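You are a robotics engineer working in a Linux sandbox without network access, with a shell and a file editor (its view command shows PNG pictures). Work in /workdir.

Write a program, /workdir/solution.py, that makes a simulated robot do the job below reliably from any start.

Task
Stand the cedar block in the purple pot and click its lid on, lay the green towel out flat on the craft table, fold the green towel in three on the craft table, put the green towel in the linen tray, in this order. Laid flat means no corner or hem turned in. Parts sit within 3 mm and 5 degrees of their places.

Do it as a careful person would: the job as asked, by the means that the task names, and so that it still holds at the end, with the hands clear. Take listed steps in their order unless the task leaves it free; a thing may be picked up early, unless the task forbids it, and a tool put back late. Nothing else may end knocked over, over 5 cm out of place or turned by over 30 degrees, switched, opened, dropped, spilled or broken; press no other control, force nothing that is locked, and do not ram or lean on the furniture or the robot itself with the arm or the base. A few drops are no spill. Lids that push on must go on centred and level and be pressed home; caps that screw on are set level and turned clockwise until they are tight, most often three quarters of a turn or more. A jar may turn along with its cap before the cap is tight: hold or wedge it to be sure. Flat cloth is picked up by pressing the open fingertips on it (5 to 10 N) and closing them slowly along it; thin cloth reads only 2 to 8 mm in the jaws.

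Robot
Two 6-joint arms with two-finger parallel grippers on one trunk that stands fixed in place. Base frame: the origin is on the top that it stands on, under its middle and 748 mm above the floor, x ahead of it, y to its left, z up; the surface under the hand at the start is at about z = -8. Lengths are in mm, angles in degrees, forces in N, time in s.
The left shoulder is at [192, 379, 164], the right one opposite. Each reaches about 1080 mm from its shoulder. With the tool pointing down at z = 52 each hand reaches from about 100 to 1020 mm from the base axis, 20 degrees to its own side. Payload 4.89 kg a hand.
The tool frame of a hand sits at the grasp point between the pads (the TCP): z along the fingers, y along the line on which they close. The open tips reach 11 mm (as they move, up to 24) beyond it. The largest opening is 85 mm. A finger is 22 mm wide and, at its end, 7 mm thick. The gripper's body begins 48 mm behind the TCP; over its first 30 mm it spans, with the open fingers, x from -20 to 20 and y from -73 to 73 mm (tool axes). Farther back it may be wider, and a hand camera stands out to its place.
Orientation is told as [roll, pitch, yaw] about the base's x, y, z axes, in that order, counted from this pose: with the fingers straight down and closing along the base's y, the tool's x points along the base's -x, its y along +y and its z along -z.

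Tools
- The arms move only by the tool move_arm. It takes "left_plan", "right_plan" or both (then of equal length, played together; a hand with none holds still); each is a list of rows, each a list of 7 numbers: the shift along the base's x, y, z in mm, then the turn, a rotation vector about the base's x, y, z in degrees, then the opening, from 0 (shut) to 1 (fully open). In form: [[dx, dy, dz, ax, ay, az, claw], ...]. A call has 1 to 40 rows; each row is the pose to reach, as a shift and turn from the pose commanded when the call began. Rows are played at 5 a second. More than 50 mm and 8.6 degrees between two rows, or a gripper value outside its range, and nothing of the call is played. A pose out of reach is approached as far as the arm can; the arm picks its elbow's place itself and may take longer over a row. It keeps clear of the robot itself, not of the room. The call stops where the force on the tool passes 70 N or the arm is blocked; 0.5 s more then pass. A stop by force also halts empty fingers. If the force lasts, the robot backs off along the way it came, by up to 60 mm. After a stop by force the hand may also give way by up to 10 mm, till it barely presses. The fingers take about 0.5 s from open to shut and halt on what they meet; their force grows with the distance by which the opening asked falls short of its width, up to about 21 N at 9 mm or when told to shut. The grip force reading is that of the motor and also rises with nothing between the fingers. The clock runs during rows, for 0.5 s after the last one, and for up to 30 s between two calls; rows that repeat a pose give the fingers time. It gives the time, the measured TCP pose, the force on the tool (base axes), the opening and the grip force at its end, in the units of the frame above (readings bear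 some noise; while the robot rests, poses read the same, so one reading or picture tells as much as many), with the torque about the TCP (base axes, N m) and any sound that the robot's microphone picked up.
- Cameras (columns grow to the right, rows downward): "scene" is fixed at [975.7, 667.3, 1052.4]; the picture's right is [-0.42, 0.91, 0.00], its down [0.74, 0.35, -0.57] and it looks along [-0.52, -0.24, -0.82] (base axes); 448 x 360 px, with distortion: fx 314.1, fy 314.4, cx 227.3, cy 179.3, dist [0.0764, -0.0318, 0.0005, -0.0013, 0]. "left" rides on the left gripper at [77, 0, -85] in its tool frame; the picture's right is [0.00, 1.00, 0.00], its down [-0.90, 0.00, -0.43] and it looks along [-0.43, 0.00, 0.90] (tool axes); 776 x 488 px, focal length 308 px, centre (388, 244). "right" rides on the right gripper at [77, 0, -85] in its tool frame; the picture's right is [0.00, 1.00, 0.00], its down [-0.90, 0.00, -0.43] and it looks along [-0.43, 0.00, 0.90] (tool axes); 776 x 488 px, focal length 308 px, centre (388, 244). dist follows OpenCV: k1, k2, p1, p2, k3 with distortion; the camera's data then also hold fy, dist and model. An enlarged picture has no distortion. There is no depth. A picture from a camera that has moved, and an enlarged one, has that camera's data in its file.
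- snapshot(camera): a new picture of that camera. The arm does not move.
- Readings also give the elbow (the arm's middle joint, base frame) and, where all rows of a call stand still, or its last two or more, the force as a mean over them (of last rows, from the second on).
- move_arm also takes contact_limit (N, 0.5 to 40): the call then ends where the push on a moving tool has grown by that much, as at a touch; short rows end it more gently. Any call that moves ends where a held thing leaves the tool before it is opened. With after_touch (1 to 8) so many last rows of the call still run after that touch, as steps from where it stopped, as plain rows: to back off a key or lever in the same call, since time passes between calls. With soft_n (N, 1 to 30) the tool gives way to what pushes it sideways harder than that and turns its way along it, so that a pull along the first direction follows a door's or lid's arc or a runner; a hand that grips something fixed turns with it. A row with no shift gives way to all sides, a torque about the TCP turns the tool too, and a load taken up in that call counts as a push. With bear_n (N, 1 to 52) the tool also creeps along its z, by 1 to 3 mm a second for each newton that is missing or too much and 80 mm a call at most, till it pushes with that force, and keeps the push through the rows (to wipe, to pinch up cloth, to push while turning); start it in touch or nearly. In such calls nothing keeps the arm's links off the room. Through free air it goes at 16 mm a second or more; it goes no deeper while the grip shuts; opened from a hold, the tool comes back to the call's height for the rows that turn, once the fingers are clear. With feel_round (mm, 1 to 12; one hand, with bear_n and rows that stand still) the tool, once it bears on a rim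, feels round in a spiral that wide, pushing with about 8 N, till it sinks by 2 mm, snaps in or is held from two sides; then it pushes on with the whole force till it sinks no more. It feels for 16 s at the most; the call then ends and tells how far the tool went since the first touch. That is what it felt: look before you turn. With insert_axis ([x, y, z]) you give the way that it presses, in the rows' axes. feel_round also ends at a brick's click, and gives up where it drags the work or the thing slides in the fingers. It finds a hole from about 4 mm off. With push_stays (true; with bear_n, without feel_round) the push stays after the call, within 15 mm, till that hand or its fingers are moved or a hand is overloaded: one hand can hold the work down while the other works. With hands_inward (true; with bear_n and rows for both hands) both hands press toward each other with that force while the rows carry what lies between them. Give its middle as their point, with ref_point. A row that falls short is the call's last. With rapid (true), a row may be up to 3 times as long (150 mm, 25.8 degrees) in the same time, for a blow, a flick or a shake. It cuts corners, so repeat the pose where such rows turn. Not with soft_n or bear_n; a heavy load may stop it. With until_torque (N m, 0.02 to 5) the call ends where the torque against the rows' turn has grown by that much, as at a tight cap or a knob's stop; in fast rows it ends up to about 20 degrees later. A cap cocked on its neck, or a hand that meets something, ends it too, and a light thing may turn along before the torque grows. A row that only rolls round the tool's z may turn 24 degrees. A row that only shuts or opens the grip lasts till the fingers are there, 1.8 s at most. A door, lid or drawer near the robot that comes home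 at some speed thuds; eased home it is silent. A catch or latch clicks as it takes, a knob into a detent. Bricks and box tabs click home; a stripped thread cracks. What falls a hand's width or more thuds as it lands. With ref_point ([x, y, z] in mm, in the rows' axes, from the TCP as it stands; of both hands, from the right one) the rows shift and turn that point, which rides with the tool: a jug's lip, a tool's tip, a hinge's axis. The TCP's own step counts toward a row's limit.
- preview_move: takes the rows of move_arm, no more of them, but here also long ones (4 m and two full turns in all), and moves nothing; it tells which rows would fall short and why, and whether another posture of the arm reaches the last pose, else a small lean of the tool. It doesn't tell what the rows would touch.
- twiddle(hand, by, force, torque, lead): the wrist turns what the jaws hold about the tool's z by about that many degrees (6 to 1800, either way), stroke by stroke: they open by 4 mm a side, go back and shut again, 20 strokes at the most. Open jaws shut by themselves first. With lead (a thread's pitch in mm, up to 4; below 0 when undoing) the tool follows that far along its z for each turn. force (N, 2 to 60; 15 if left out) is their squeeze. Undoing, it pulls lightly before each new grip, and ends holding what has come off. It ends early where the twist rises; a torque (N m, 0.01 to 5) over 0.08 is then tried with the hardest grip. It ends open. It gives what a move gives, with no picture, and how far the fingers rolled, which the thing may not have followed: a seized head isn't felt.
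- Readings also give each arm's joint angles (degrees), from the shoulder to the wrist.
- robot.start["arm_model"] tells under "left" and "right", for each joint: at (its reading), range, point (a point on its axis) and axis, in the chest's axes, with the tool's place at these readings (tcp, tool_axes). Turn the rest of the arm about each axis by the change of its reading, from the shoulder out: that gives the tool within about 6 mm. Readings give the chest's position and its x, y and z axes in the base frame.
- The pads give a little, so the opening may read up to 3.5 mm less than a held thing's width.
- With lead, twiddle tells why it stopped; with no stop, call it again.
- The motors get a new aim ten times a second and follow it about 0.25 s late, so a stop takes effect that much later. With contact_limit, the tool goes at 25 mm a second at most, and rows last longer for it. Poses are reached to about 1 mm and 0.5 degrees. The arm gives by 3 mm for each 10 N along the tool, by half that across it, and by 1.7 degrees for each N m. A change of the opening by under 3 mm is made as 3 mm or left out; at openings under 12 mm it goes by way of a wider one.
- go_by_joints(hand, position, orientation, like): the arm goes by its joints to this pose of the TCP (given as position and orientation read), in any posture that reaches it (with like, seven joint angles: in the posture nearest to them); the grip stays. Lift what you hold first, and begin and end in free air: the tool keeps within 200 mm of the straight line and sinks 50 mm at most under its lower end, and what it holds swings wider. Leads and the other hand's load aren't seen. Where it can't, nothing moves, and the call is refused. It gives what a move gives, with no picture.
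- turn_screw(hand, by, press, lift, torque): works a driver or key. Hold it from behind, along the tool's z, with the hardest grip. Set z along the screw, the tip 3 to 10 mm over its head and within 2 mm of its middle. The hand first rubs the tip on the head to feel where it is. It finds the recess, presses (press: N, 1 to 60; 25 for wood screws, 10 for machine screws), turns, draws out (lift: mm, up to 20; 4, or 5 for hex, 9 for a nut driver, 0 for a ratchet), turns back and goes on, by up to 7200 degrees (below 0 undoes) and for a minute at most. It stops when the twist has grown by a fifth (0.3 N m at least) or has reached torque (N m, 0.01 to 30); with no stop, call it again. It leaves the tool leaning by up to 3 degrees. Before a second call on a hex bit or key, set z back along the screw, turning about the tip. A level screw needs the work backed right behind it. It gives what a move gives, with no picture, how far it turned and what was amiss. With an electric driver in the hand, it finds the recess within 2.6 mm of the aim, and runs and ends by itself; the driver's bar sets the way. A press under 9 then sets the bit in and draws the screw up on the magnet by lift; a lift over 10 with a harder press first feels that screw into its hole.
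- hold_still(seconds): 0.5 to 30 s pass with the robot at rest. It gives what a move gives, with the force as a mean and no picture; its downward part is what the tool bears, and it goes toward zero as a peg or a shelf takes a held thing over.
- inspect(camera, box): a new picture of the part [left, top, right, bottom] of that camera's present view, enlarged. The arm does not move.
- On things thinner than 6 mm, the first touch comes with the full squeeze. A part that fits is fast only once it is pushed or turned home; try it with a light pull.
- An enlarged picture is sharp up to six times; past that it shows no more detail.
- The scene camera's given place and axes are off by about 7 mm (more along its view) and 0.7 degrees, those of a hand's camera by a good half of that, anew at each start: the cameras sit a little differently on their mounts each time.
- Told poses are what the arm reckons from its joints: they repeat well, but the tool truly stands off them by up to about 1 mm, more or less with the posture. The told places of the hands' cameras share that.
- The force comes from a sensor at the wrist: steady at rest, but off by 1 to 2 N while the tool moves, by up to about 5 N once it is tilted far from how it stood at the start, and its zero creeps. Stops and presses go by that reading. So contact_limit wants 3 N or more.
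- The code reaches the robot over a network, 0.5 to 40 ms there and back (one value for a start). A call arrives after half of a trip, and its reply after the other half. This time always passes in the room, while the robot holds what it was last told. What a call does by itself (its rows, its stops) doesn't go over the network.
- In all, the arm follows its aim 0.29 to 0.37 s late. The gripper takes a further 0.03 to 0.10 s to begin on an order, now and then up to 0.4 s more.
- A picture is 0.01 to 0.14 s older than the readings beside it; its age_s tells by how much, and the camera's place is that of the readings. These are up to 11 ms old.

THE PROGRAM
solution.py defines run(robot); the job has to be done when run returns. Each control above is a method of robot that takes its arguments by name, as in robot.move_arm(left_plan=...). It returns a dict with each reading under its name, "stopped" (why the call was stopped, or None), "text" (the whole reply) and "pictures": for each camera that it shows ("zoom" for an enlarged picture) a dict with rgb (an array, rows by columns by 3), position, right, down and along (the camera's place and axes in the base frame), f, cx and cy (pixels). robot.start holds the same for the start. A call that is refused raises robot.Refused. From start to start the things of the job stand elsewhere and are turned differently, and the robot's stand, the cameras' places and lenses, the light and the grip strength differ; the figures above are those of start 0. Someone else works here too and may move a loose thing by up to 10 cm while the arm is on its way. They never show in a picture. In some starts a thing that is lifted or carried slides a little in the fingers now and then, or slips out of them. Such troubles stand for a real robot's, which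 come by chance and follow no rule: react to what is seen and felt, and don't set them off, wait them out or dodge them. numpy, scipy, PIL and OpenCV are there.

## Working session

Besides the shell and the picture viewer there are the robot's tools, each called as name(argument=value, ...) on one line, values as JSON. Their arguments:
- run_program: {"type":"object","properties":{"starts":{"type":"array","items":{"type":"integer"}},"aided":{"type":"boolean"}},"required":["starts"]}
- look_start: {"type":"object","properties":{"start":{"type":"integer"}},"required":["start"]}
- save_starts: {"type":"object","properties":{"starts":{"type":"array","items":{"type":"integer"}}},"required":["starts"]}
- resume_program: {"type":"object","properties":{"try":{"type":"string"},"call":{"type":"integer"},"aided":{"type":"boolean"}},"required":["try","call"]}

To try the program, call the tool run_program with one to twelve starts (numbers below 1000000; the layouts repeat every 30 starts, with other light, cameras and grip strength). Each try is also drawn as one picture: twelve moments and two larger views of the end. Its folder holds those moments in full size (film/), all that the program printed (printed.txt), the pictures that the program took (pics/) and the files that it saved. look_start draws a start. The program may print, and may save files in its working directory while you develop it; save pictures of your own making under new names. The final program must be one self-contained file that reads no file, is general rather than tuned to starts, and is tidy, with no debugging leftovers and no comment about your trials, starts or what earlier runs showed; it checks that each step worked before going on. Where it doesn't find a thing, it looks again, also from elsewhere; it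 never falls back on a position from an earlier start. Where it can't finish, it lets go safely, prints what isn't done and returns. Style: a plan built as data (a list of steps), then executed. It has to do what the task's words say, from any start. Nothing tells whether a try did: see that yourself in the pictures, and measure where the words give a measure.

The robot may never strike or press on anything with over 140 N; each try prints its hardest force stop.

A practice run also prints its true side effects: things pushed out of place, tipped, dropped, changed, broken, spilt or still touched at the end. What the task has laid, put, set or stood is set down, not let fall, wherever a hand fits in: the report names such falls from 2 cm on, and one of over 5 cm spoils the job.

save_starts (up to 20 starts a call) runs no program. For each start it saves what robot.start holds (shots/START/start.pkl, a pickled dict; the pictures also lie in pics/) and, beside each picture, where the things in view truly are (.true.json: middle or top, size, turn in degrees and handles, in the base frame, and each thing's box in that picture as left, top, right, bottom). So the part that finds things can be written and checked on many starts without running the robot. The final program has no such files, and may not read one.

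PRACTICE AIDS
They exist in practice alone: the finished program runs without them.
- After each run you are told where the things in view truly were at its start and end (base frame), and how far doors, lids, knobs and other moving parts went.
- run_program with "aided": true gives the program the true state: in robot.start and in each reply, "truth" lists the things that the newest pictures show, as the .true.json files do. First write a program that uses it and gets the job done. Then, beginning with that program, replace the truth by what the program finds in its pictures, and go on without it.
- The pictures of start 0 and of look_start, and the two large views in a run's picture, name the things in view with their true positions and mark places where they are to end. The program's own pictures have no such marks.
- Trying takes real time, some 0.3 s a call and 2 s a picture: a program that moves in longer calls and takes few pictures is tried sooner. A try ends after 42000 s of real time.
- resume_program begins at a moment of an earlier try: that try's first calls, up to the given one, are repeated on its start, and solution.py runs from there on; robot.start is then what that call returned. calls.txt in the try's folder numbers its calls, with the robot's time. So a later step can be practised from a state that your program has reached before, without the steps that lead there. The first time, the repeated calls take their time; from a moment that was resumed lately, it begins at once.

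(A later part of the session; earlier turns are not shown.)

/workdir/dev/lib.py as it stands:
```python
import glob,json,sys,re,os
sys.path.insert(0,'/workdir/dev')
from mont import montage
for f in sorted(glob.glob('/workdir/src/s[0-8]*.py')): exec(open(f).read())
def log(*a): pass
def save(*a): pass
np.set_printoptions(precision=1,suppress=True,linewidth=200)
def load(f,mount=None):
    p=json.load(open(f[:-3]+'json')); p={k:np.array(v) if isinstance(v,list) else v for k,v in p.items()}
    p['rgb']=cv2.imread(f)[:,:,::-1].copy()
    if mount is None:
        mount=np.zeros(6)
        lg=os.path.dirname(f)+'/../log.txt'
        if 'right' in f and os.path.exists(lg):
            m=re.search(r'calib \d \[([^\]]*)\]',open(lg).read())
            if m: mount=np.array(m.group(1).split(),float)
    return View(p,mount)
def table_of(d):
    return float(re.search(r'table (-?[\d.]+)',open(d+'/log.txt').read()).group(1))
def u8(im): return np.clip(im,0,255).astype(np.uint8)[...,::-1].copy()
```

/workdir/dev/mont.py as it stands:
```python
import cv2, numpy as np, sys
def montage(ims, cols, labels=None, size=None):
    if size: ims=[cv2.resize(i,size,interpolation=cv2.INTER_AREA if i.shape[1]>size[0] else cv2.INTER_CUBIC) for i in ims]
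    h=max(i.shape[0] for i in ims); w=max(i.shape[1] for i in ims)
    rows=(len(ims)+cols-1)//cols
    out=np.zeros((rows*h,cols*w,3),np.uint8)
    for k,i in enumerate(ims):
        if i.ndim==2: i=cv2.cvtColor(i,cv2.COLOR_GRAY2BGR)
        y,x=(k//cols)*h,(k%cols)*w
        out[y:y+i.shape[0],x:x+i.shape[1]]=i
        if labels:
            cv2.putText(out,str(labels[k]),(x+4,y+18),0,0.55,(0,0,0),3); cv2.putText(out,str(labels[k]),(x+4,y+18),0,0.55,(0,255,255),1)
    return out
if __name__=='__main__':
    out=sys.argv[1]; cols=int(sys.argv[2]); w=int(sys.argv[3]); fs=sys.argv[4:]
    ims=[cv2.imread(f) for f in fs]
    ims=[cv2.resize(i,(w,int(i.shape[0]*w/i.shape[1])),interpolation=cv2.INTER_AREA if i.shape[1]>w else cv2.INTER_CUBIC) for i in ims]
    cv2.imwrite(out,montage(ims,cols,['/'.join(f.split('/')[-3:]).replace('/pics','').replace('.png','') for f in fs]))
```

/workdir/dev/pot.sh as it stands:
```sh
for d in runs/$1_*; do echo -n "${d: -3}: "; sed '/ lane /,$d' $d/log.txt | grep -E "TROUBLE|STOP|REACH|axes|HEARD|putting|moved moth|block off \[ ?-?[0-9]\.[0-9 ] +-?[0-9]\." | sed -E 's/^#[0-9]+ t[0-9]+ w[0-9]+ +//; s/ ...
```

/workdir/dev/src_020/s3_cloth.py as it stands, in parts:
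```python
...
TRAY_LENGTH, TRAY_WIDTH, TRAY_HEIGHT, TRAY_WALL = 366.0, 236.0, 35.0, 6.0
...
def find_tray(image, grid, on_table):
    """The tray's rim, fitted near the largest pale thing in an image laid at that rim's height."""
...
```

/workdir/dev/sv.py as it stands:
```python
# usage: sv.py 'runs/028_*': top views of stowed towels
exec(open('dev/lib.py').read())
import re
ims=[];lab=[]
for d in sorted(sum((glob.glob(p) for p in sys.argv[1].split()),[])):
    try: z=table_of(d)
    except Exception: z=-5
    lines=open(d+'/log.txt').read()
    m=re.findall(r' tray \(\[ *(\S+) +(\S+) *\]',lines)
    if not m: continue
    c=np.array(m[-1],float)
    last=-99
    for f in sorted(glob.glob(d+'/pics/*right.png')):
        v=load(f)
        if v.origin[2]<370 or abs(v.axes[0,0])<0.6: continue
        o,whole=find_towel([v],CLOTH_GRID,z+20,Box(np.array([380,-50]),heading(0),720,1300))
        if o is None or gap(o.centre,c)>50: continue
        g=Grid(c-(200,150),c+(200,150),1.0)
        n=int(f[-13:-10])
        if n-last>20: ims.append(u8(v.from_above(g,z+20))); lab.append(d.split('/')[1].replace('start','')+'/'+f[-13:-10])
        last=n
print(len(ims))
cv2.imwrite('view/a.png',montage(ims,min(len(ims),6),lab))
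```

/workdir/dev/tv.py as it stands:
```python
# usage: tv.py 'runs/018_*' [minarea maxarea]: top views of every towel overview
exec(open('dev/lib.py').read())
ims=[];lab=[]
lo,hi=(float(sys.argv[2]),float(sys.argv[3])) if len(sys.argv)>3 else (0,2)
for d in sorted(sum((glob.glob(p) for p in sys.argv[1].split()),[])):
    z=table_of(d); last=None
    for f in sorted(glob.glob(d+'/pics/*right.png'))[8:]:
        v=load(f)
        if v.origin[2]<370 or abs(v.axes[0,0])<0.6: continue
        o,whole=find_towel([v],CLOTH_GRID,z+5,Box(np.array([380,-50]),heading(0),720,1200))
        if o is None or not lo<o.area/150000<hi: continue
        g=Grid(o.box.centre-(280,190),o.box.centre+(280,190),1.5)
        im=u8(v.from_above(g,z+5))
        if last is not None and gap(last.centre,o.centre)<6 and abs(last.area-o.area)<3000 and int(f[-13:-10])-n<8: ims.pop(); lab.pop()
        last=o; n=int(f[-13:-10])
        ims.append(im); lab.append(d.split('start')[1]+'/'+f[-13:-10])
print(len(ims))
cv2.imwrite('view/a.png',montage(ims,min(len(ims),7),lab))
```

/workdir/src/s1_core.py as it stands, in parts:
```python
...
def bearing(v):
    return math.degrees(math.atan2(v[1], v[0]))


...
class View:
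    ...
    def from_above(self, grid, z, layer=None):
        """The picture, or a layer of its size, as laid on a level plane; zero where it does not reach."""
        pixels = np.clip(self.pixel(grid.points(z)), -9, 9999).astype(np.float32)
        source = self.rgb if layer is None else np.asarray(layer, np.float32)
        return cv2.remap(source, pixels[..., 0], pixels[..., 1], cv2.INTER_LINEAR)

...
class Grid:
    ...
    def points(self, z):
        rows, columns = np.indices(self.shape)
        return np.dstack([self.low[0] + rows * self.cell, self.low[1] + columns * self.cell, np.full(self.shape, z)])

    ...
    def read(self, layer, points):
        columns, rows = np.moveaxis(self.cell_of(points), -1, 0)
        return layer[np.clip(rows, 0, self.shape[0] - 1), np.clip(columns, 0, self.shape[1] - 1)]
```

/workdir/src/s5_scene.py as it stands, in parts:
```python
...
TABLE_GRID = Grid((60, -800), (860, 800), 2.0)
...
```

run_program(starts=[170,171,172,173,174,175,176,177], aided=true)

```text
start 170: the program ran to its end; ended at 331 s after 173 calls; force stops 0; side effects: none; picture: runs/037_start170/film.png
truly, at the start (base frame, mm): moth guard pot middle [254.0, 195.0, 11.0], turned -90.0 degrees; cedar block middle [269.0, 290.0, 13.0], turned 146.0 degrees; vented lid middle [254.0, 110.0, 9.0], turned -90.0 degrees; green towel middle [375.0, -107.0, 14.0], its own corners [[316.0, -161.0, -5.0], [386.0, -218.0, -5.0], [496.0, -195.0, 8.0], [447.0, 85.0, 6.0]], 33% lying open; linen top [385.0, -463.0, -2.0], turned -98.0 degrees; small yellow t-shirt middle [633.0, 301.0, 23.0], its own corners (two of the hem, then the upper outer ends) [[554.0, 301.0, -7.0], [626.0, 305.0, -7.0], [676.0, 199.0, -7.0], [583.0, 381.0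, -7.0]], the middle of its top edge [715.0, 273.0, -3.0], 21% lying open; linen tray middle [385.0, -463.0, 9.0], turned -98.0 degrees; bead organiser red lid middle [837.0, 307.0, 37.0], turned to -0.0 degrees (shut 0.0, open 110.0); bead organiser orange lid middle [876.0, 305.0, 37.0], turned to -0.0 degrees (shut 0.0, open 110.0); white sock roll middle [677.0, 204.0, -114.0], turned 154.0 degrees; pink sock roll middle [672.0, 119.0, -114.0], turned 107.0 degrees; bead organiser yellow lid middle [916.0, 303.0, 37.0], turned to -0.0 degrees (shut 0.0, open 110.0); sock organiser middle [533.0, -133.0, -119.0], turned -93.0 degrees
truly, at the end (base frame, mm): moth guard pot middle [254.0, 196.0, 11.0], turned -90.0 degrees; vented lid middle [254.0, 196.0, 28.0], turned -90.0 degrees; green towel middle [367.0, -450.0, 9.0], its own corners [[494.0, -554.0, 31.0], [213.0, -503.0, 15.0], [233.0, -359.0, 7.0], [523.0, -415.0, 6.0]], 32% lying open; craft table top [319.0, -120.0, -8.0], turned -93.0 degrees; linen top [385.0, -463.0, -2.0], turned -98.0 degrees; linen tray middle [385.0, -463.0, 9.0], turned -98.0 degrees; small yellow t-shirt middle [633.0, 301.0, 23.0], its own corners (two of the hem, then the upper outer ends) [[554.0, 301.0, -7.0], [626.0, 305.0, -7.0], [676.0, 199.0, -7.0], [583.0, 381.0, -7.0]], the middle of its top edge [715.0, 273.0, -3.0], 21% lying open
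truly, parts that move: bead organiser red lid turns from 0 (shut) to 110 (open) degrees: -0 at the start, -0 to -0 on the way, -0 at the end; bead organiser orange lid turns from 0 (shut) to 110 (open) degrees: -0 at the start, -0 to -0 on the way, -0 at the end; bead organiser yellow lid turns from 0 (shut) to 110 (open) degrees: -0 at the start, -0 to -0 on the way, -0 at the end
All steps are done.

start 171: the program ran to its end; ended at 374 s after 205 calls; force stops 0; side effects: none; picture: runs/037_start171/film.png
truly, at the start (base frame, mm): moth guard pot middle [279.0, 214.0, 10.0], turned -86.0 degrees; cedar block middle [249.0, 296.0, 12.0], turned 117.0 degrees; vented lid middle [286.0, 129.0, 9.0], turned -86.0 degrees; green towel middle [329.0, -60.0, 15.0], its own corners [[263.0, -104.0, -6.0], [320.0, -171.0, -6.0], [355.0, -167.0, -6.0], [427.0, 101.0, 28.0]], 25% lying open; linen top [356.0, -471.0, -3.0], turned -87.0 degrees; small yellow t-shirt middle [609.0, 321.0, 23.0], its own corners (two of the hem, then the upper outer ends) [[529.0, 320.0, -7.0], [602.0, 325.0, -7.0], [654.0, 221.0, -8.0], [557.0, 400.0, -8.0]], the middle of its top edge [692.0, 296.0, -4.0], 21% lying open; little grey board middle [279.0, 214.0, -3.0], turned -86.0 degrees; bead organiser red lid middle [812.0, 333.0, 37.0], turned to -0.0 degrees (shut 0.0, open 110.0); linen tray middle [356.0, -471.0, 9.0], turned -87.0 degrees; bead organiser orange lid middle [852.0, 332.0, 37.0], turned to -0.0 degrees (shut 0.0, open 110.0)
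truly, at the end (base frame, mm): moth guard pot middle [279.0, 213.0, 10.0], turned -86.0 degrees; vented lid middle [279.0, 213.0, 28.0], turned -86.0 degrees; green towel middle [361.0, -472.0, 7.0], its own corners [[504.0, -554.0, 11.0], [219.0, -553.0, 21.0], [214.0, -400.0, 7.0], [506.0, -406.0, 10.0]], 34% lying open; craft table top [305.0, -108.0, -9.0], turned -92.0 degrees; linen top [356.0, -471.0, -3.0], turned -87.0 degrees; linen tray middle [356.0, -471.0, 9.0], turned -87.0 degrees; small yellow t-shirt middle [609.0, 321.0, 23.0], its own corners (two of the hem, then the upper outer ends) [[529.0, 320.0, -7.0], [602.0, 325.0, -7.0], [654.0, 221.0, -8.0], [557.0, 400.0, -8.0]], the middle of its top edge [692.0, 296.0, -4.0], 21% lying open; little grey board middle [279.0, 214.0, -3.0], turned -86.0 degrees
truly, parts that move: bead organiser red lid turns from 0 (shut) to 110 (open) degrees: -0 at the start, -0 to -0 on the way, -0 at the end; bead organiser orange lid turns from 0 (shut) to 110 (open) degrees: -0 at the start, -0 to -0 on the way, -0 at the end; bead organiser yellow lid turns from 0 (shut) to 110 (open) degrees: -0 at the start, -0 to -0 on the way, -0 at the end; bead organiser green lid turns from 0 (shut) to 110 (open) degrees: -0 at the start, -0 to -0 on the way, -0 at the end; bead organiser blue lid turns from 0 (shut) to 110 (open) degrees: -0 at the start, -0 to -0 on the way, -0 at the end; bead organiser purple lid turns from 0 (shut) to 110 (open) degrees: -0 at the start, -0 to -0 on the way, -0 at the end
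All steps are done.

start 172: the program ran to its end; ended at 391 s after 234 calls; force stops 0; side effects: none; picture: runs/037_start172/film.png
truly, at the start (base frame, mm): moth guard pot middle [222.0, 287.0, 10.0], turned -95.0 degrees; cedar block middle [238.0, 355.0, 12.0], turned -31.0 degrees; vented lid middle [214.0, 202.0, 8.0], turned -95.0 degrees; green towel middle [294.0, -5.0, 16.0], its own corners [[232.0, -52.0, -7.0], [287.0, -116.0, -7.0], [323.0, -89.0, -1.0], [368.0, 161.0, -1.0]], 24% lying open; craft table top [310.0, -41.0, -9.0], turned -91.0 degrees; linen top [372.0, -393.0, -3.0], turned -91.0 degrees; small yellow t-shirt middle [608.0, 391.0, 22.0], its own corners (two of the hem, then the upper outer ends) [[529.0, 389.0, -8.0], [601.0, 395.0, -8.0], [655.0, 291.0, -8.0], [555.0, 469.0, -8.0]], the middle of its top edge [691.0, 367.0, -4.0], 21% lying open; bead organiser red lid middle [812.0, 405.0, 36.0], turned to -0.0 degrees (shut 0.0, open 110.0); bead organiser orange lid middle [851.0, 404.0, 36.0], turned to -0.0 degrees (shut 0.0, open 110.0); bead organiser yellow lid middle [891.0, 403.0, 36.0], turned to -0.0 degrees (shut 0.0, open 110.0); white sock roll middle [656.0, 296.0, -115.0], turned 156.0 degrees; pink sock roll middle [654.0, 211.0, -115.0], turned 109.0 degrees; linen tray middle [372.0, -393.0, 8.0], turned -91.0 degrees; bead organiser middle [911.0, 405.0, 23.0], turned -1.0 degrees; bead organiser green lid middle [931.0, 403.0, 36.0], turned to -0.0 degrees (shut 0.0, open 110.0)
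truly, at the end (base frame, mm): moth guard pot middle [223.0, 287.0, 10.0], turned -95.0 degrees; vented lid middle [223.0, 287.0, 27.0], turned -95.0 degrees; green towel middle [369.0, -387.0, 6.0], its own corners [[510.0, -465.0, 23.0], [222.0, -451.0, 21.0], [225.0, -311.0, 6.0], [515.0, -332.0, 21.0]], 34% lying open; craft table top [310.0, -41.0, -9.0], turned -91.0 degrees; linen top [372.0, -393.0, -3.0], turned -91.0 degrees; linen tray middle [372.0, -393.0, 8.0], turned -91.0 degrees; small yellow t-shirt middle [608.0, 391.0, 22.0], its own corners (two of the hem, then the upper outer ends) [[529.0, 389.0, -8.0], [601.0, 395.0, -8.0], [655.0, 291.0, -8.0], [555.0, 469.0, -8.0]], the middle of its top edge [691.0, 367.0, -4.0], 21% lying open
truly, parts that move: bead organiser red lid turns from 0 (shut) to 110 (open) degrees: -0 at the start, -0 to -0 on the way, -0 at the end; bead organiser orange lid turns from 0 (shut) to 110 (open) degrees: -0 at the start, -0 to -0 on the way, -0 at the end; bead organiser yellow lid turns from 0 (shut) to 110 (open) degrees: -0 at the start, -0 to -0 on the way, -0 at the end; bead organiser green lid turns from 0 (shut) to 110 (open) degrees: -0 at the start, -0 to -0 on the way, -0 at the end
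All steps are done.

start 173: the program ran to its end; ended at 345 s after 297 calls; force stops 0; side effects: none; picture: runs/037_start173/film.png
truly, at the start (base frame, mm): moth guard pot middle [204.0, 274.0, 13.0], turned -102.0 degrees; cedar block middle [220.0, 352.0, 15.0], turned -102.0 degrees; vented lid middle [187.0, 190.0, 11.0], turned -102.0 degrees; green towel middle [287.0, 0.0, 16.0], its own corners [[219.0, -32.0, -4.0], [255.0, -106.0, -4.0], [348.0, -131.0, 4.0], [429.0, 142.0, 8.0]], 33% lying open; craft table top [296.0, -38.0, -6.0], turned -87.0 degrees; linen top [456.0, -351.0, 0.0], turned -89.0 degrees; linen tray middle [456.0, -351.0, 11.0], turned -89.0 degrees
truly, at the end (base frame, mm): moth guard pot middle [202.0, 278.0, 13.0], turned -102.0 degrees; vented lid middle [202.0, 278.0, 30.0], turned -101.0 degrees; green towel middle [451.0, -348.0, 11.0], its own corners [[598.0, -423.0, 24.0], [308.0, -420.0, 26.0], [302.0, -286.0, 8.0], [596.0, -286.0, 19.0]], 32% lying open; craft table top [296.0, -38.0, -6.0], turned -87.0 degrees; linen top [456.0, -351.0, 0.0], turned -89.0 degrees; linen tray middle [456.0, -351.0, 11.0], turned -89.0 degrees; small yellow t-shirt middle [564.0, 414.0, 25.0], its own corners (two of the hem, then the upper outer ends) [[485.0, 406.0, -5.0], [557.0, 418.0, -5.0], [617.0, 318.0, -5.0], [506.0, 489.0, -5.0]], the middle of its top edge [648.0, 395.0, -1.0], 21% lying open
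truly, parts that move: bead organiser red lid turns from 0 (shut) to 110 (open) degrees: -0 at the start, -0 to -0 on the way, -0 at the end; bead organiser orange lid turns from 0 (shut) to 110 (open) degrees: -0 at the start, -0 to -0 on the way, -0 at the end; bead organiser yellow lid turns from 0 (shut) to 110 (open) degrees: -0 at the start, -0 to -0 on the way, -0 at the end
All steps are done.

start 174: the program ran to its end; ended at 394 s after 200 calls; force stops 0; side effects: none; picture: runs/037_start174/film.png
truly, at the start (base frame, mm): moth guard pot middle [276.0, 284.0, 14.0], turned -105.0 degrees; cedar block middle [284.0, 373.0, 16.0], turned 148.0 degrees; vented lid middle [254.0, 201.0, 12.0], turned -105.0 degrees; green towel middle [331.0, -3.0, 19.0], its own corners [[267.0, -49.0, -3.0], [323.0, -116.0, -3.0], [346.0, -97.0, 17.0], [413.0, 150.0, 1.0]], 23% lying open; craft table top [346.0, -34.0, -5.0], turned -93.0 degrees; linen top [411.0, -378.0, 1.0], turned -88.0 degrees; small yellow t-shirt middle [659.0, 388.0, 26.0], its own corners (two of the hem, then the upper outer ends) [[580.0, 388.0, -4.0], [652.0, 392.0, -4.0], [702.0, 287.0, -4.0], [609.0, 468.0, -4.0]], the middle of its top edge [741.0, 361.0, 0.0], 21% lying open; linen tray middle [411.0, -378.0, 12.0], turned -88.0 degrees; little grey board middle [276.0, 284.0, 0.0], turned -105.0 degrees; bead organiser red lid middle [863.0, 395.0, 40.0], turned to -0.0 degrees (shut 0.0, open 110.0); white sock roll middle [704.0, 291.0, -111.0], turned 154.0 degrees; pink sock roll middle [699.0, 206.0, -111.0], turned 107.0 degrees; blue sock roll middle [694.0, 121.0, -111.0], turned 60.0 degrees; sock organiser middle [561.0, -46.0, -116.0],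 turned -93.0 degrees; bead organiser orange lid middle [902.0, 393.0, 40.0], turned to -0.0 degrees (shut 0.0, open 110.0); beige project tray middle [561.0, -46.0, -132.0], turned -93.0 degrees
truly, at the end (base frame, mm): moth guard pot middle [276.0, 284.0, 14.0], turned -105.0 degrees; vented lid middle [276.0, 284.0, 31.0], turned -105.0 degrees; green towel middle [414.0, -371.0, 11.0], its own corners [[560.0, -446.0, 24.0], [269.0, -450.0, 10.0], [268.0, -312.0, 26.0], [559.0, -314.0, 26.0]], 33% lying open; craft table top [346.0, -34.0, -5.0], turned -93.0 degrees; linen top [411.0, -378.0, 1.0], turned -88.0 degrees; linen tray middle [411.0, -378.0, 12.0], turned -88.0 degrees; small yellow t-shirt middle [659.0, 388.0, 26.0], its own corners (two of the hem, then the upper outer ends) [[580.0, 388.0, -4.0], [652.0, 392.0, -4.0], [702.0, 287.0, -4.0], [609.0, 468.0, -4.0]], the middle of its top edge [741.0, 361.0, 0.0], 21% lying open; little grey board middle [276.0, 284.0, 0.0], turned -105.0 degrees
truly, parts that move: bead organiser red lid turns from 0 (shut) to 110 (open) degrees: -0 at the start, -0 to -0 on the way, -0 at the end; bead organiser orange lid turns from 0 (shut) to 110 (open) degrees: -0 at the start, -0 to -0 on the way, -0 at the end
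All steps are done.

start 175: the program ran to its end; ended at 340 s after 190 calls; force stops 0; side effects: none; picture: runs/037_start175/film.png
truly, at the start (base frame, mm): moth guard pot middle [284.0, 336.0, 18.0], turned 169.0 degrees; cedar block middle [288.0, 397.0, 20.0], turned -96.0 degrees; vented lid middle [272.0, 233.0, 16.0], turned -96.0 degrees; green towel middle [412.0, 31.0, 21.0], its own corners [[336.0, 14.0, 1.0], [358.0, -66.0, 1.0], [463.0, -110.0, 28.0], [581.0, 145.0, 16.0]], 32% lying open; craft table top [335.0, -20.0, -1.0], turned -96.0 degrees; linen top [328.0, -359.0, 5.0], turned -96.0 degrees; little grey board middle [280.0, 318.0, 4.0], turned -96.0 degrees; linen tray middle [328.0, -359.0, 16.0], turned -96.0 degrees; small yellow t-shirt middle [669.0, 385.0, 30.0], its own corners (two of the hem, then the upper outer ends) [[590.0, 390.0, 0.0], [663.0, 390.0, 0.0], [707.0, 282.0, 0.0], [623.0, 468.0, 0.0]], the middle of its top edge [750.0, 354.0, 4.0], 21% lying open
truly, at the end (base frame, mm): moth guard pot middle [284.0, 336.0, 18.0], turned 169.0 degrees; vented lid middle [284.0, 336.0, 35.0], turned -96.0 degrees; green towel middle [348.0, -356.0, 15.0], its own corners [[484.0, -455.0, 24.0], [197.0, -421.0, 27.0], [205.0, -280.0, 14.0], [498.0, -316.0, 29.0]], 35% lying open; craft table top [335.0, -20.0, -1.0], turned -96.0 degrees; linen top [328.0, -359.0, 5.0], turned -96.0 degrees; linen tray middle [328.0, -359.0, 16.0], turned -96.0 degrees; small yellow t-shirt middle [669.0, 385.0, 30.0], its own corners (two of the hem, then the upper outer ends) [[590.0, 390.0, 0.0], [663.0, 390.0, 0.0], [707.0, 282.0, 0.0], [623.0, 468.0, 0.0]], the middle of its top edge [750.0, 354.0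, 4.0], 21% lying open; little grey board middle [280.0, 318.0, 4.0], turned -96.0 degrees
truly, parts that move: bead organiser red lid turns from 0 (shut) to 110 (open) degrees: -0 at the start, -0 to -0 on the way, -0 at the end; bead organiser orange lid turns from 0 (shut) to 110 (open) degrees: -0 at the start, -0 to -0 on the way, -0 at the end; bead organiser yellow lid turns from 0 (shut) to 110 (open) degrees: -0 at the start, -0 to -0 on the way, -0 at the end; bead organiser green lid turns from 0 (shut) to 110 (open) degrees: -0 at the start, -0 to -0 on the way, -0 at the end; bead organiser blue lid turns from 0 (shut) to 110 (open) degrees: -0 at the start, -0 to -0 on the way, -0 at the end
All steps are done.

start 176: the program ran to its end; ended at 321 s after 174 calls; force stops 0; side effects: none; picture: runs/037_start176/film.png
truly, at the start (base frame, mm): moth guard pot middle [250.0, 220.0, 18.0], turned -81.0 degrees; cedar block middle [238.0, 299.0, 20.0], turned -81.0 degrees; vented lid middle [262.0, 136.0, 17.0], turned -81.0 degrees; green towel middle [284.0, -37.0, 21.0], its own corners [[216.0, -71.0, 2.0], [259.0, -146.0, 2.0], [293.0, -121.0, 21.0], [410.0, 126.0, 12.0]], 31% lying open; craft table top [284.0, -95.0, -1.0], turned -92.0 degrees; linen top [359.0, -448.0, 5.0], turned -80.0 degrees; small yellow t-shirt middle [584.0, 336.0, 31.0], its own corners (two of the hem, then the upper outer ends) [[505.0, 334.0, 1.0], [577.0, 340.0, 1.0], [631.0, 236.0, 0.0], [531.0, 415.0, 0.0]], the middle of its top edge [667.0, 311.0, 4.0], 21% lying open; bead organiser red lid middle [787.0, 350.0, 45.0], turned to -0.0 degrees (shut 0.0, open 110.0); linen tray middle [359.0, -448.0, 17.0], turned -80.0 degrees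; little grey board middle [250.0, 220.0, 5.0], turned -81.0 degrees; bead organiser orange lid middle [827.0, 349.0, 45.0], turned to -0.0 degrees (shut 0.0, open 110.0); bead organiser yellow lid middle [867.0, 347.0, 45.0], turned to -0.0 degrees (shut 0.0, open 110.0)
truly, at the end (base frame, mm): moth guard pot middle [250.0, 222.0, 18.0], turned -81.0 degrees; vented lid middle [250.0, 222.0, 36.0], turned -80.0 degrees; green towel middle [370.0, -449.0, 16.0], its own corners [[520.0, -515.0, 24.0], [240.0, -552.0, 19.0], [211.0, -404.0, 17.0], [504.0, -364.0, 14.0]], 34% lying open; craft table top [284.0, -95.0, -1.0], turned -92.0 degrees; linen top [359.0, -448.0, 5.0], turned -80.0 degrees; linen tray middle [359.0, -448.0, 17.0], turned -80.0 degrees; small yellow t-shirt middle [584.0, 336.0, 31.0], its own corners (two of the hem, then the upper outer ends) [[505.0, 334.0, 1.0], [577.0, 340.0, 1.0], [631.0, 236.0, 0.0], [531.0, 415.0, 0.0]], the middle of its top edge [667.0, 311.0, 4.0], 21% lying open; little grey board middle [250.0, 220.0, 5.0], turned -81.0 degrees
truly, parts that move: bead organiser red lid turns from 0 (shut) to 110 (open) degrees: -0 at the start, -0 to -0 on the way, -0 at the end; bead organiser orange lid turns from 0 (shut) to 110 (open) degrees: -0 at the start, -0 to -0 on the way, -0 at the end; bead organiser yellow lid turns from 0 (shut) to 110 (open) degrees: -0 at the start, -0 to -0 on the way, -0 at the end; bead organiser green lid turns from 0 (shut) to 110 (open) degrees: -0 at the start, -0 to -0 on the way, -0 at the end; bead organiser blue lid turns from 0 (shut) to 110 (open) degrees: -0 at the start, -0 to -0 on the way, -0 at the end
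All steps are done.

start 177: the program ran to its end; ended at 376 s after 222 calls; force stops 0; side effects: none; picture: runs/037_start177/film.png
truly, at the start (base frame, mm): moth guard pot middle [221.0, 228.0, 13.0], turned -89.0 degrees; cedar block middle [220.0, 308.0, 15.0], turned -89.0 degrees; vented lid middle [222.0, 143.0, 11.0], turned -89.0 degrees; green towel middle [372.0, -54.0, 16.0], its own corners [[315.0, -104.0, -3.0], [373.0, -165.0, -3.0], [486.0, -155.0, 15.0], [463.0, 129.0, 7.0]], 34% lying open; linen top [402.0, -451.0, 0.0], turned -106.0 degrees; small yellow t-shirt middle [605.0, 336.0, 26.0], its own corners (two of the hem, then the upper outer ends) [[526.0, 332.0, -5.0], [598.0, 340.0, -5.0], [653.0, 237.0, -5.0], [551.0, 414.0, -5.0]], the middle of its top edge [689.0, 312.0, -1.0], 21% lying open; linen tray middle [402.0, -451.0, 11.0], turned -106.0 degrees; bead organiser red lid middle [808.0, 353.0, 40.0], turned to -0.0 degrees (shut 0.0, open 110.0)
truly, at the end (base frame, mm): moth guard pot middle [221.0, 227.0, 13.0], turned -89.0 degrees; vented lid middle [221.0, 227.0, 30.0], turned -90.0 degrees; green towel middle [388.0, -421.0, 10.0], its own corners [[506.0, -544.0, 27.0], [233.0, -458.0, 25.0], [272.0, -309.0, 13.0], [545.0, -406.0, 10.0]], 34% lying open; craft table top [312.0, -100.0, -6.0], turned -91.0 degrees; linen top [402.0, -451.0, 0.0], turned -106.0 degrees; linen tray middle [402.0, -451.0, 11.0], turned -106.0 degrees; small yellow t-shirt middle [605.0, 336.0, 26.0], its own corners (two of the hem, then the upper outer ends) [[526.0, 332.0, -5.0], [598.0, 340.0, -5.0], [653.0, 237.0, -5.0], [551.0, 414.0, -5.0]], the middle of its top edge [689.0, 312.0, -1.0], 21%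 lying open
truly, parts that move: bead organiser red lid turns from 0 (shut) to 110 (open) degrees: -0 at the start, -0 to -0 on the way, -0 at the end; bead organiser orange lid turns from 0 (shut) to 110 (open) degrees: -0 at the start, -0 to -0 on the way, -0 at the end; bead organiser yellow lid turns from 0 (shut) to 110 (open) degrees: -0 at the start, -0 to -0 on the way, -0 at the end
All steps are done.
```

```bash
cd /workdir; sh dev/sum.sh 037; sh dev/pot.sh 037
```

```text
== 170 [ 418. -120.], [1. 0.]
   |LAY [0.33] p4.5 p3.8 s571 p3.1 s261 [1.00] f9 |F1 p5.9/3.8 [0.68] f7 |F2 p5.6/5.2 [0.35] f11 |STOW [0.35] p9.4/10.8 [0.32] f15
== 171 [ 410. -110.], [1. 0.]
   |LAY [0.25] p8.5 p3.2 s567 p4.0 s261 [1.00] f7 |F1 p2.9/4.4 [0.69] f7 |F2 p4.4/5.6 [0.34] f17 |STOW [0.34] p15.6/8.8 [0.34] f10
== 172 [410. -50.], [1. 0.]
   |LAY [0.24] p4.8 p4.4 s561 p3.6 s264 [0.99] f22 p6.0/4.4 [0.99] f13 |F1 p6.0/4.4 [0.66] f15 |F2 p3.6/4.4 [0.34] f20 |STOW [0.34] p10.8/14.8 [0.34] f16
== 173 [402. -30.], [1. 0.]
   |LAY [0.33] p3.1 p5.9 s572 p3.9 s258 [0.99] f8 |F1 p6.7/6.4 [0.67] f13 |F2 p3.1/6.7 [0.36] f15 |STOW [0.36] p9.5/13.7 [0.32] f18
== 174 [426. -40.], [1. 0.]
   |LAY [0.23] p4.4 p4.0 s567 p3.2 s258 [0.99] f13 p4.4/4.4 [1.00] f7 |F1 p4.8/4.4 [0.66] f16 |F2 p2.8/4.4 [0.32] f25 |STOW [0.32] p10.8/8.4 [0.33] f15
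== 175 [418. -10.], [1. 0.]
   |LAY [0.32] p5.7/7.2 [0.98] f15 p6.0/5.7 [1.00] f5 |F1 p4.5/3.9 [0.67] f15 |F2 p6.0/6.0 [0.32] f25 |STOW [0.32] p10.8/12.3 [0.35] f10
== 176 [ 402. -100.], [1. 0.]
   |LAY [0.31] p3.8 p4.5 s567 p4.5 s261 [1.00] f8 |F1 p6.7/3.8 [0.69] f6 |F2 p4.5/4.5 [0.34] f19 |STOW [0.34] p16.3/10.2 [0.34] f10
== 177 [418. -90.], [1. 0.]
   |LAY [0.34] p6.4 p4.5 s572 p4.5 s265 [1.00] f8 |F1 p4.5/5.9 [0.67] f10 |F2 p5.6/4.5 [0.35] f15 |STOW [0.35] p9.2/10.4 [0.34] f12
170: B -85 0; [-0.1 0.5 8. ]; [-0.2 0.5 8. ];L -85 0;moved pot [254. 195. 11.] [254. 197. 10.] 0;HEARD snap; {block: ([ 0. -1. 7.], 0), lid: ([ 0. -1. 19.], 0)}
171: B -85 0; [ 0.9 -5.9 8. ];B -85 0; [ 0.5 -1.5 8. ];B -85 0; [ 0.8 -0. 8. ]; [ 0.8 -0.1 8. ];L -85 0;HEARD snap; {block: ([0. 0. 6.], 0), lid: ([ 0. -1. 19.], 0)}
172: B -45 0; [ 5.4 -4.8 8. ];B -45 0; [ 1.3 -1.4 8. ];B -45 0; [-0.1 -1.1 8. ];L -65 8;L -45 0;moved pot [222. 287. 10.] [223. 288. 9.] 0;HEARD snap; {block: ([-1. -2. 7.], 0), lid: ([ 0. 0. 18.], 0)}
173: B -45 24;B -65 24; [-0.9 -0.6 8. ]; [-0.9 -0.7 8. ];L -65 24;moved pot [204. 274. 13.] [203. 278. 12.] 0;HEARD snap; {block: ([-1. 0. 6.], 0), lid: ([ 0. 0. 18.], 0)}
174: B -85 0; [ 1.2 -2. 8. ];B -85 0; [ 0.7 -0.6 8. ];L -85 0;HEARD snap; {block: ([ 0. -1. 6.], 0), lid: ([ 0. 1. 17.], 0)}
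175: B -85 0; [ 0. -3.7 8. ];B -85 0; [-0. -1.5 8. ];B -85 0; [-0.5 -0.2 8. ];L -85 0;moved pot [284. 336. 18.] [285. 337. 17.] 0;HEARD snap;moved pot [285. 337. 17.] [284. 336. 18.] 0; {block: ([0. 0. 6.], 0), lid: ([ 1. 1. 17.], 0)}
176: B -85 0; [0.4 0.5 8. ]; [0.5 0.5 8. ];L -85 0;moved pot [250. 220. 18.] [250. 222. 18.] 0;HEARD snap; {block: ([0. 1. 6.], 0), lid: ([ 0. 1. 17.], 0)}
177: B -45 16; [-1.4 0.1 8. ];B -85 0; [ 0.6 -1.5 8. ];B -85 0; [ 0.3 -0.9 8. ];L -85 0;moved pot [221. 228. 13.] [222. 229. 12.] 0;HEARD snap;moved pot [222. 229. 12.] [221. 227. 13.] 0; {block: ([0. 0. 6.], 0), lid: ([ 0. 0. 17.], 0)}
```

```bash
cd /workdir && for s in 171 172 175 177; do sed '/ lane /,$d' runs/037_start$s/log.txt | grep -E "grip cedar|lowered|block off|press|moved moth" | cut -d' ' -f4- | tail -n +2 | cut -c1-80 | tr '\n' ';' | sed 's/  */ /g'; echo; done; python3 dev/sv.py 'runs/037_*'; cp view/a.png view/b.png; python3 dev/tv.py 'runs/037_*' 0.28 0.37
```

```text
grip cedar block [249.3 296.4 27.4] 30.00 27.80;lowered [0.4 0.1 5.7];block off [ 0.9 -5.9 8. ];grip cedar block [280. 208.9 31.4] 29.60 27.90;lowered [ 0.2 -0.6 -0.3];block off [ 0.5 -1.5 8. ];grip cedar block [279.9 212.7 31.4] 29.60 27.50;lowered [0.1 0.2 0.1];block off [ 0.8 -0. 8. ];block off [ 0.8 -0.1 8. ];lowered [ 0.1 -0. 0.4];press 15 [ 0.6 0.5 -1.2] [-0.3 -1.3 15. ] (snap);
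grip cedar block [236.2 354.9 26.7] 30.00 38.70;lowered [ 0.4 -0.1 5. ];block off [ 5.4 -4.8 8. ];grip cedar block [225.7 282.1 30.7] 29.60 38.00;lowered [ 0.9 -0.3 0.1];block off [ 1.3 -1.4 8. ];grip cedar block [221.8 285.9 30.7] 29.60 37.80;lowered [-0.4 0.2 0.2];block off [-0.1 -1.1 8. ];block off [-0.1 -1.1 8. ];lowered [0.5 0.1 0.3];press 15 [ 0.6 1. -0.2] [-0.1 -0.8 14.3] (); moved moth guard pot [222. 287. 10.] [223. 288. 9.] 0;press 25 [ 0.6 1.8 -1.4] [-0.4 -3.8 25.2] (snap);
grip cedar block [286.7 398.2 34.7] 29.70 26.30;lowered [-0.3 -0.1 5.4];block off [ 0. -3.7 8. ];grip cedar block [282.6 334.1 38.7] 29.70 23.00;lowered [ 0.5 -0.6 -0.1];block off [-0. -1.5 8. ];grip cedar block [282.8 335.8 38.7] 29.70 26.00;lowered [-0.4 -0.2 0. ];block off [-0.5 -0.2 8. ];block off [-0.5 -0.2 8. ];lowered [ 0.3 -0.1 0.5]; moved moth guard pot [284. 336. 18.] [285. 337. 17.] 0;press 15 [ 0.3 0.3 -1.5] [-1.6 -0.1 13.5] (snap); moved moth guard pot [285. 337. 17.] [284. 336. 18.] 0;
grip cedar block [219.9 307.6 29.6] 29.70 23.50;lowered [-0.2 0.4 8.4];block off [-1.4 0.1 8. ];grip cedar block [219.5 228.2 33.6] 30.00 23.90;lowered [ 0.7 -0.5 0.2];block off [ 0.6 -1.5 8. ];grip cedar block [221.3 227. 33.6] 30.00 23.50;lowered [ 0.5 -0.1 -0.1];block off [ 0.3 -0.9 8. ];block off [ 0.3 -0.9 8. ];lowered [0.4 0.1 0.6];press 15 [ 0.5 0.9 -0.1] [-0.9 -0.6 16.1] ();press 25 [ 0.9 1.5 -0.3] [-0.5 -2.2 25.2] (); moved moth guard pot [221. 228. 13.] [222. 229. 12.] 0;press 38 [ 1.2 2.1 -1.6] [-1.3 -4.7 38.1] (snap); moved moth guard pot [222. 229. 12.] [221. 227. 13.] 0;
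8
33
```

View /workdir/view/a.png

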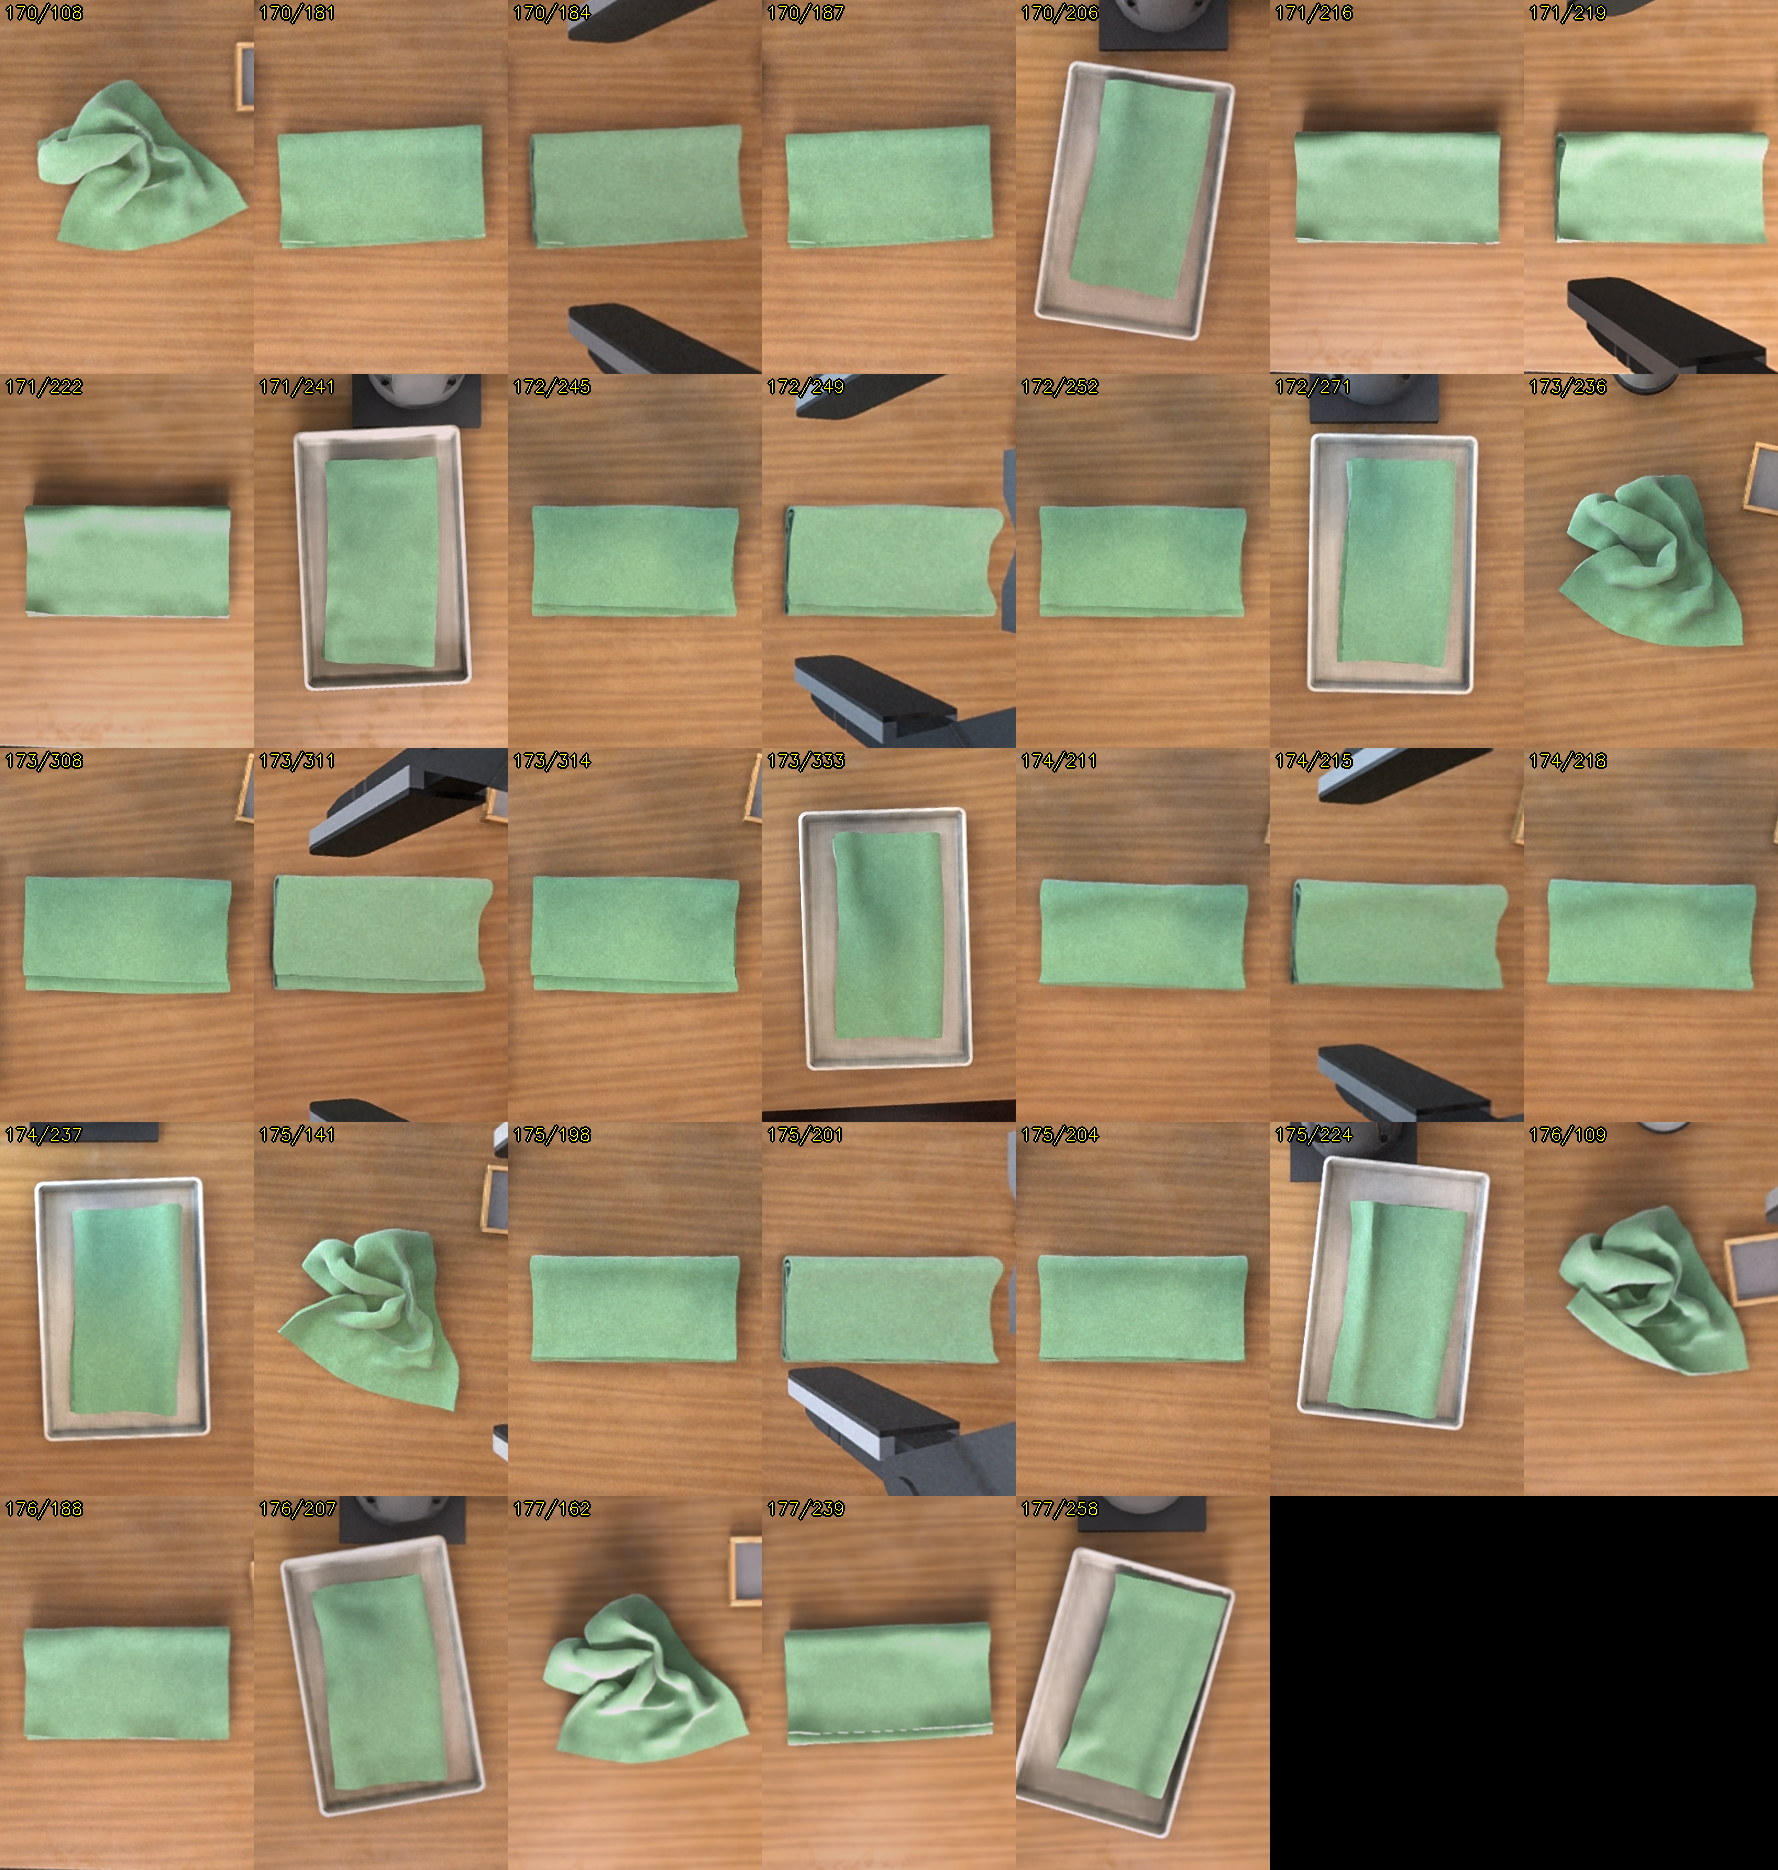

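```bash
cd /workdir && cat > dev/p9.py <<'EOF'
exec(open('dev/lib.py').read())
ims=[];lab=[]
for d in sorted(glob.glob('runs/037_*')):
    z=table_of(d); fs=sorted(glob.glob(d+'/pics/*.png'))
    m=re.findall(r'w\d+ tray \(\[ *(\S+) +(\S+) *\]',open(d+'/log.txt').read()); c=np.array(m[0],float)
    L=[f for f in fs if 'left' in f][-1]; R=[f for f in fs if 'right' in f and f>L][0]
    for f in (L,R):
        v=load(f); im=v.from_above(TABLE_GRID,z+TRAY_HEIGHT)
        t=find_tray(im,TABLE_GRID,np.linalg.norm(TABLE_GRID.points(0)[...,:2]-c,axis=2)<320)
        print(d[-3:],f[-13:],v.origin,c,t and (t.centre-c,round(bearing(t.along))))
        if len(ims)<4: ims.append(cv2.resize(u8(v.rgb),None,fx=.55,fy=.55)); lab.append(f[-13:])
cv2.imwrite('view/a.png',montage(ims,4,lab))
EOF
python3 dev/p9.py
```

```text
170 /193_left.png [ 650.8 -258.9  279.3] [ 384.1 -461.7] (array([6.9, 5.3]), -8)
170 194_right.png [ 259.6 -201.8  274.7] [ 384.1 -461.7] (array([3.3, 1.2]), -8)
171 /228_left.png [ 581.2 -218.2  275.1] [ 358.8 -469.9] (array([ 3.3, -3. ]), 4)
171 229_right.png [ 190.  -237.9  268.6] [ 358.8 -469.9] (array([ 4.5, 52.9]), -81)
172 /258_left.png [ 609.6 -156.8  269.6] [ 369.7 -392.5] (array([-70.9,  -0.1]), 0)
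172 259_right.png [ 211.2 -151.   278.3] [ 369.7 -392.5] (array([0.8, 6.8]), -2)
173 /320_left.png [ 682.3 -104.5  280.2] [ 452.6 -350.2] (array([ -8.8, -44.3]), 30)
173 321_right.png [ 280.7 -116.2  285.1] [ 452.6 -350.2] (array([2., 8.]), 1)
174 /224_left.png [ 637.9 -130.5  269.1] [ 408.6 -379.4] (array([-50.3, -64.2]), 30)
174 225_right.png [ 234.5 -146.1  274.1] [ 408.6 -379.4] (array([-0.1,  7.1]), 1)
175 /210_left.png [ 589.4 -147.2  273.5] [ 329.5 -360.2] (array([-50.4, -45.4]), 21)
175 211_right.png [ 197.8 -109.   276.2] [ 329.5 -360.2] (array([-1.5,  0.1]), -6)
176 /194_left.png [ 555.  -174.5  281.8] [ 363.1 -450.5] (array([6.5, 6.7]), 10)
176 195_right.png [ 167.9 -238.3  277.8] [ 363.1 -450.5] (array([-6.,  1.]), 8)
177 /245_left.png [ 685.3 -273.2  288. ] [ 401.2 -449.7] (array([-0.7, -9.4]), -17)
177 246_right.png [ 312.3 -172.9  278.9] [ 401.2 -449.7] (array([5.4, 5. ]), -17)
```

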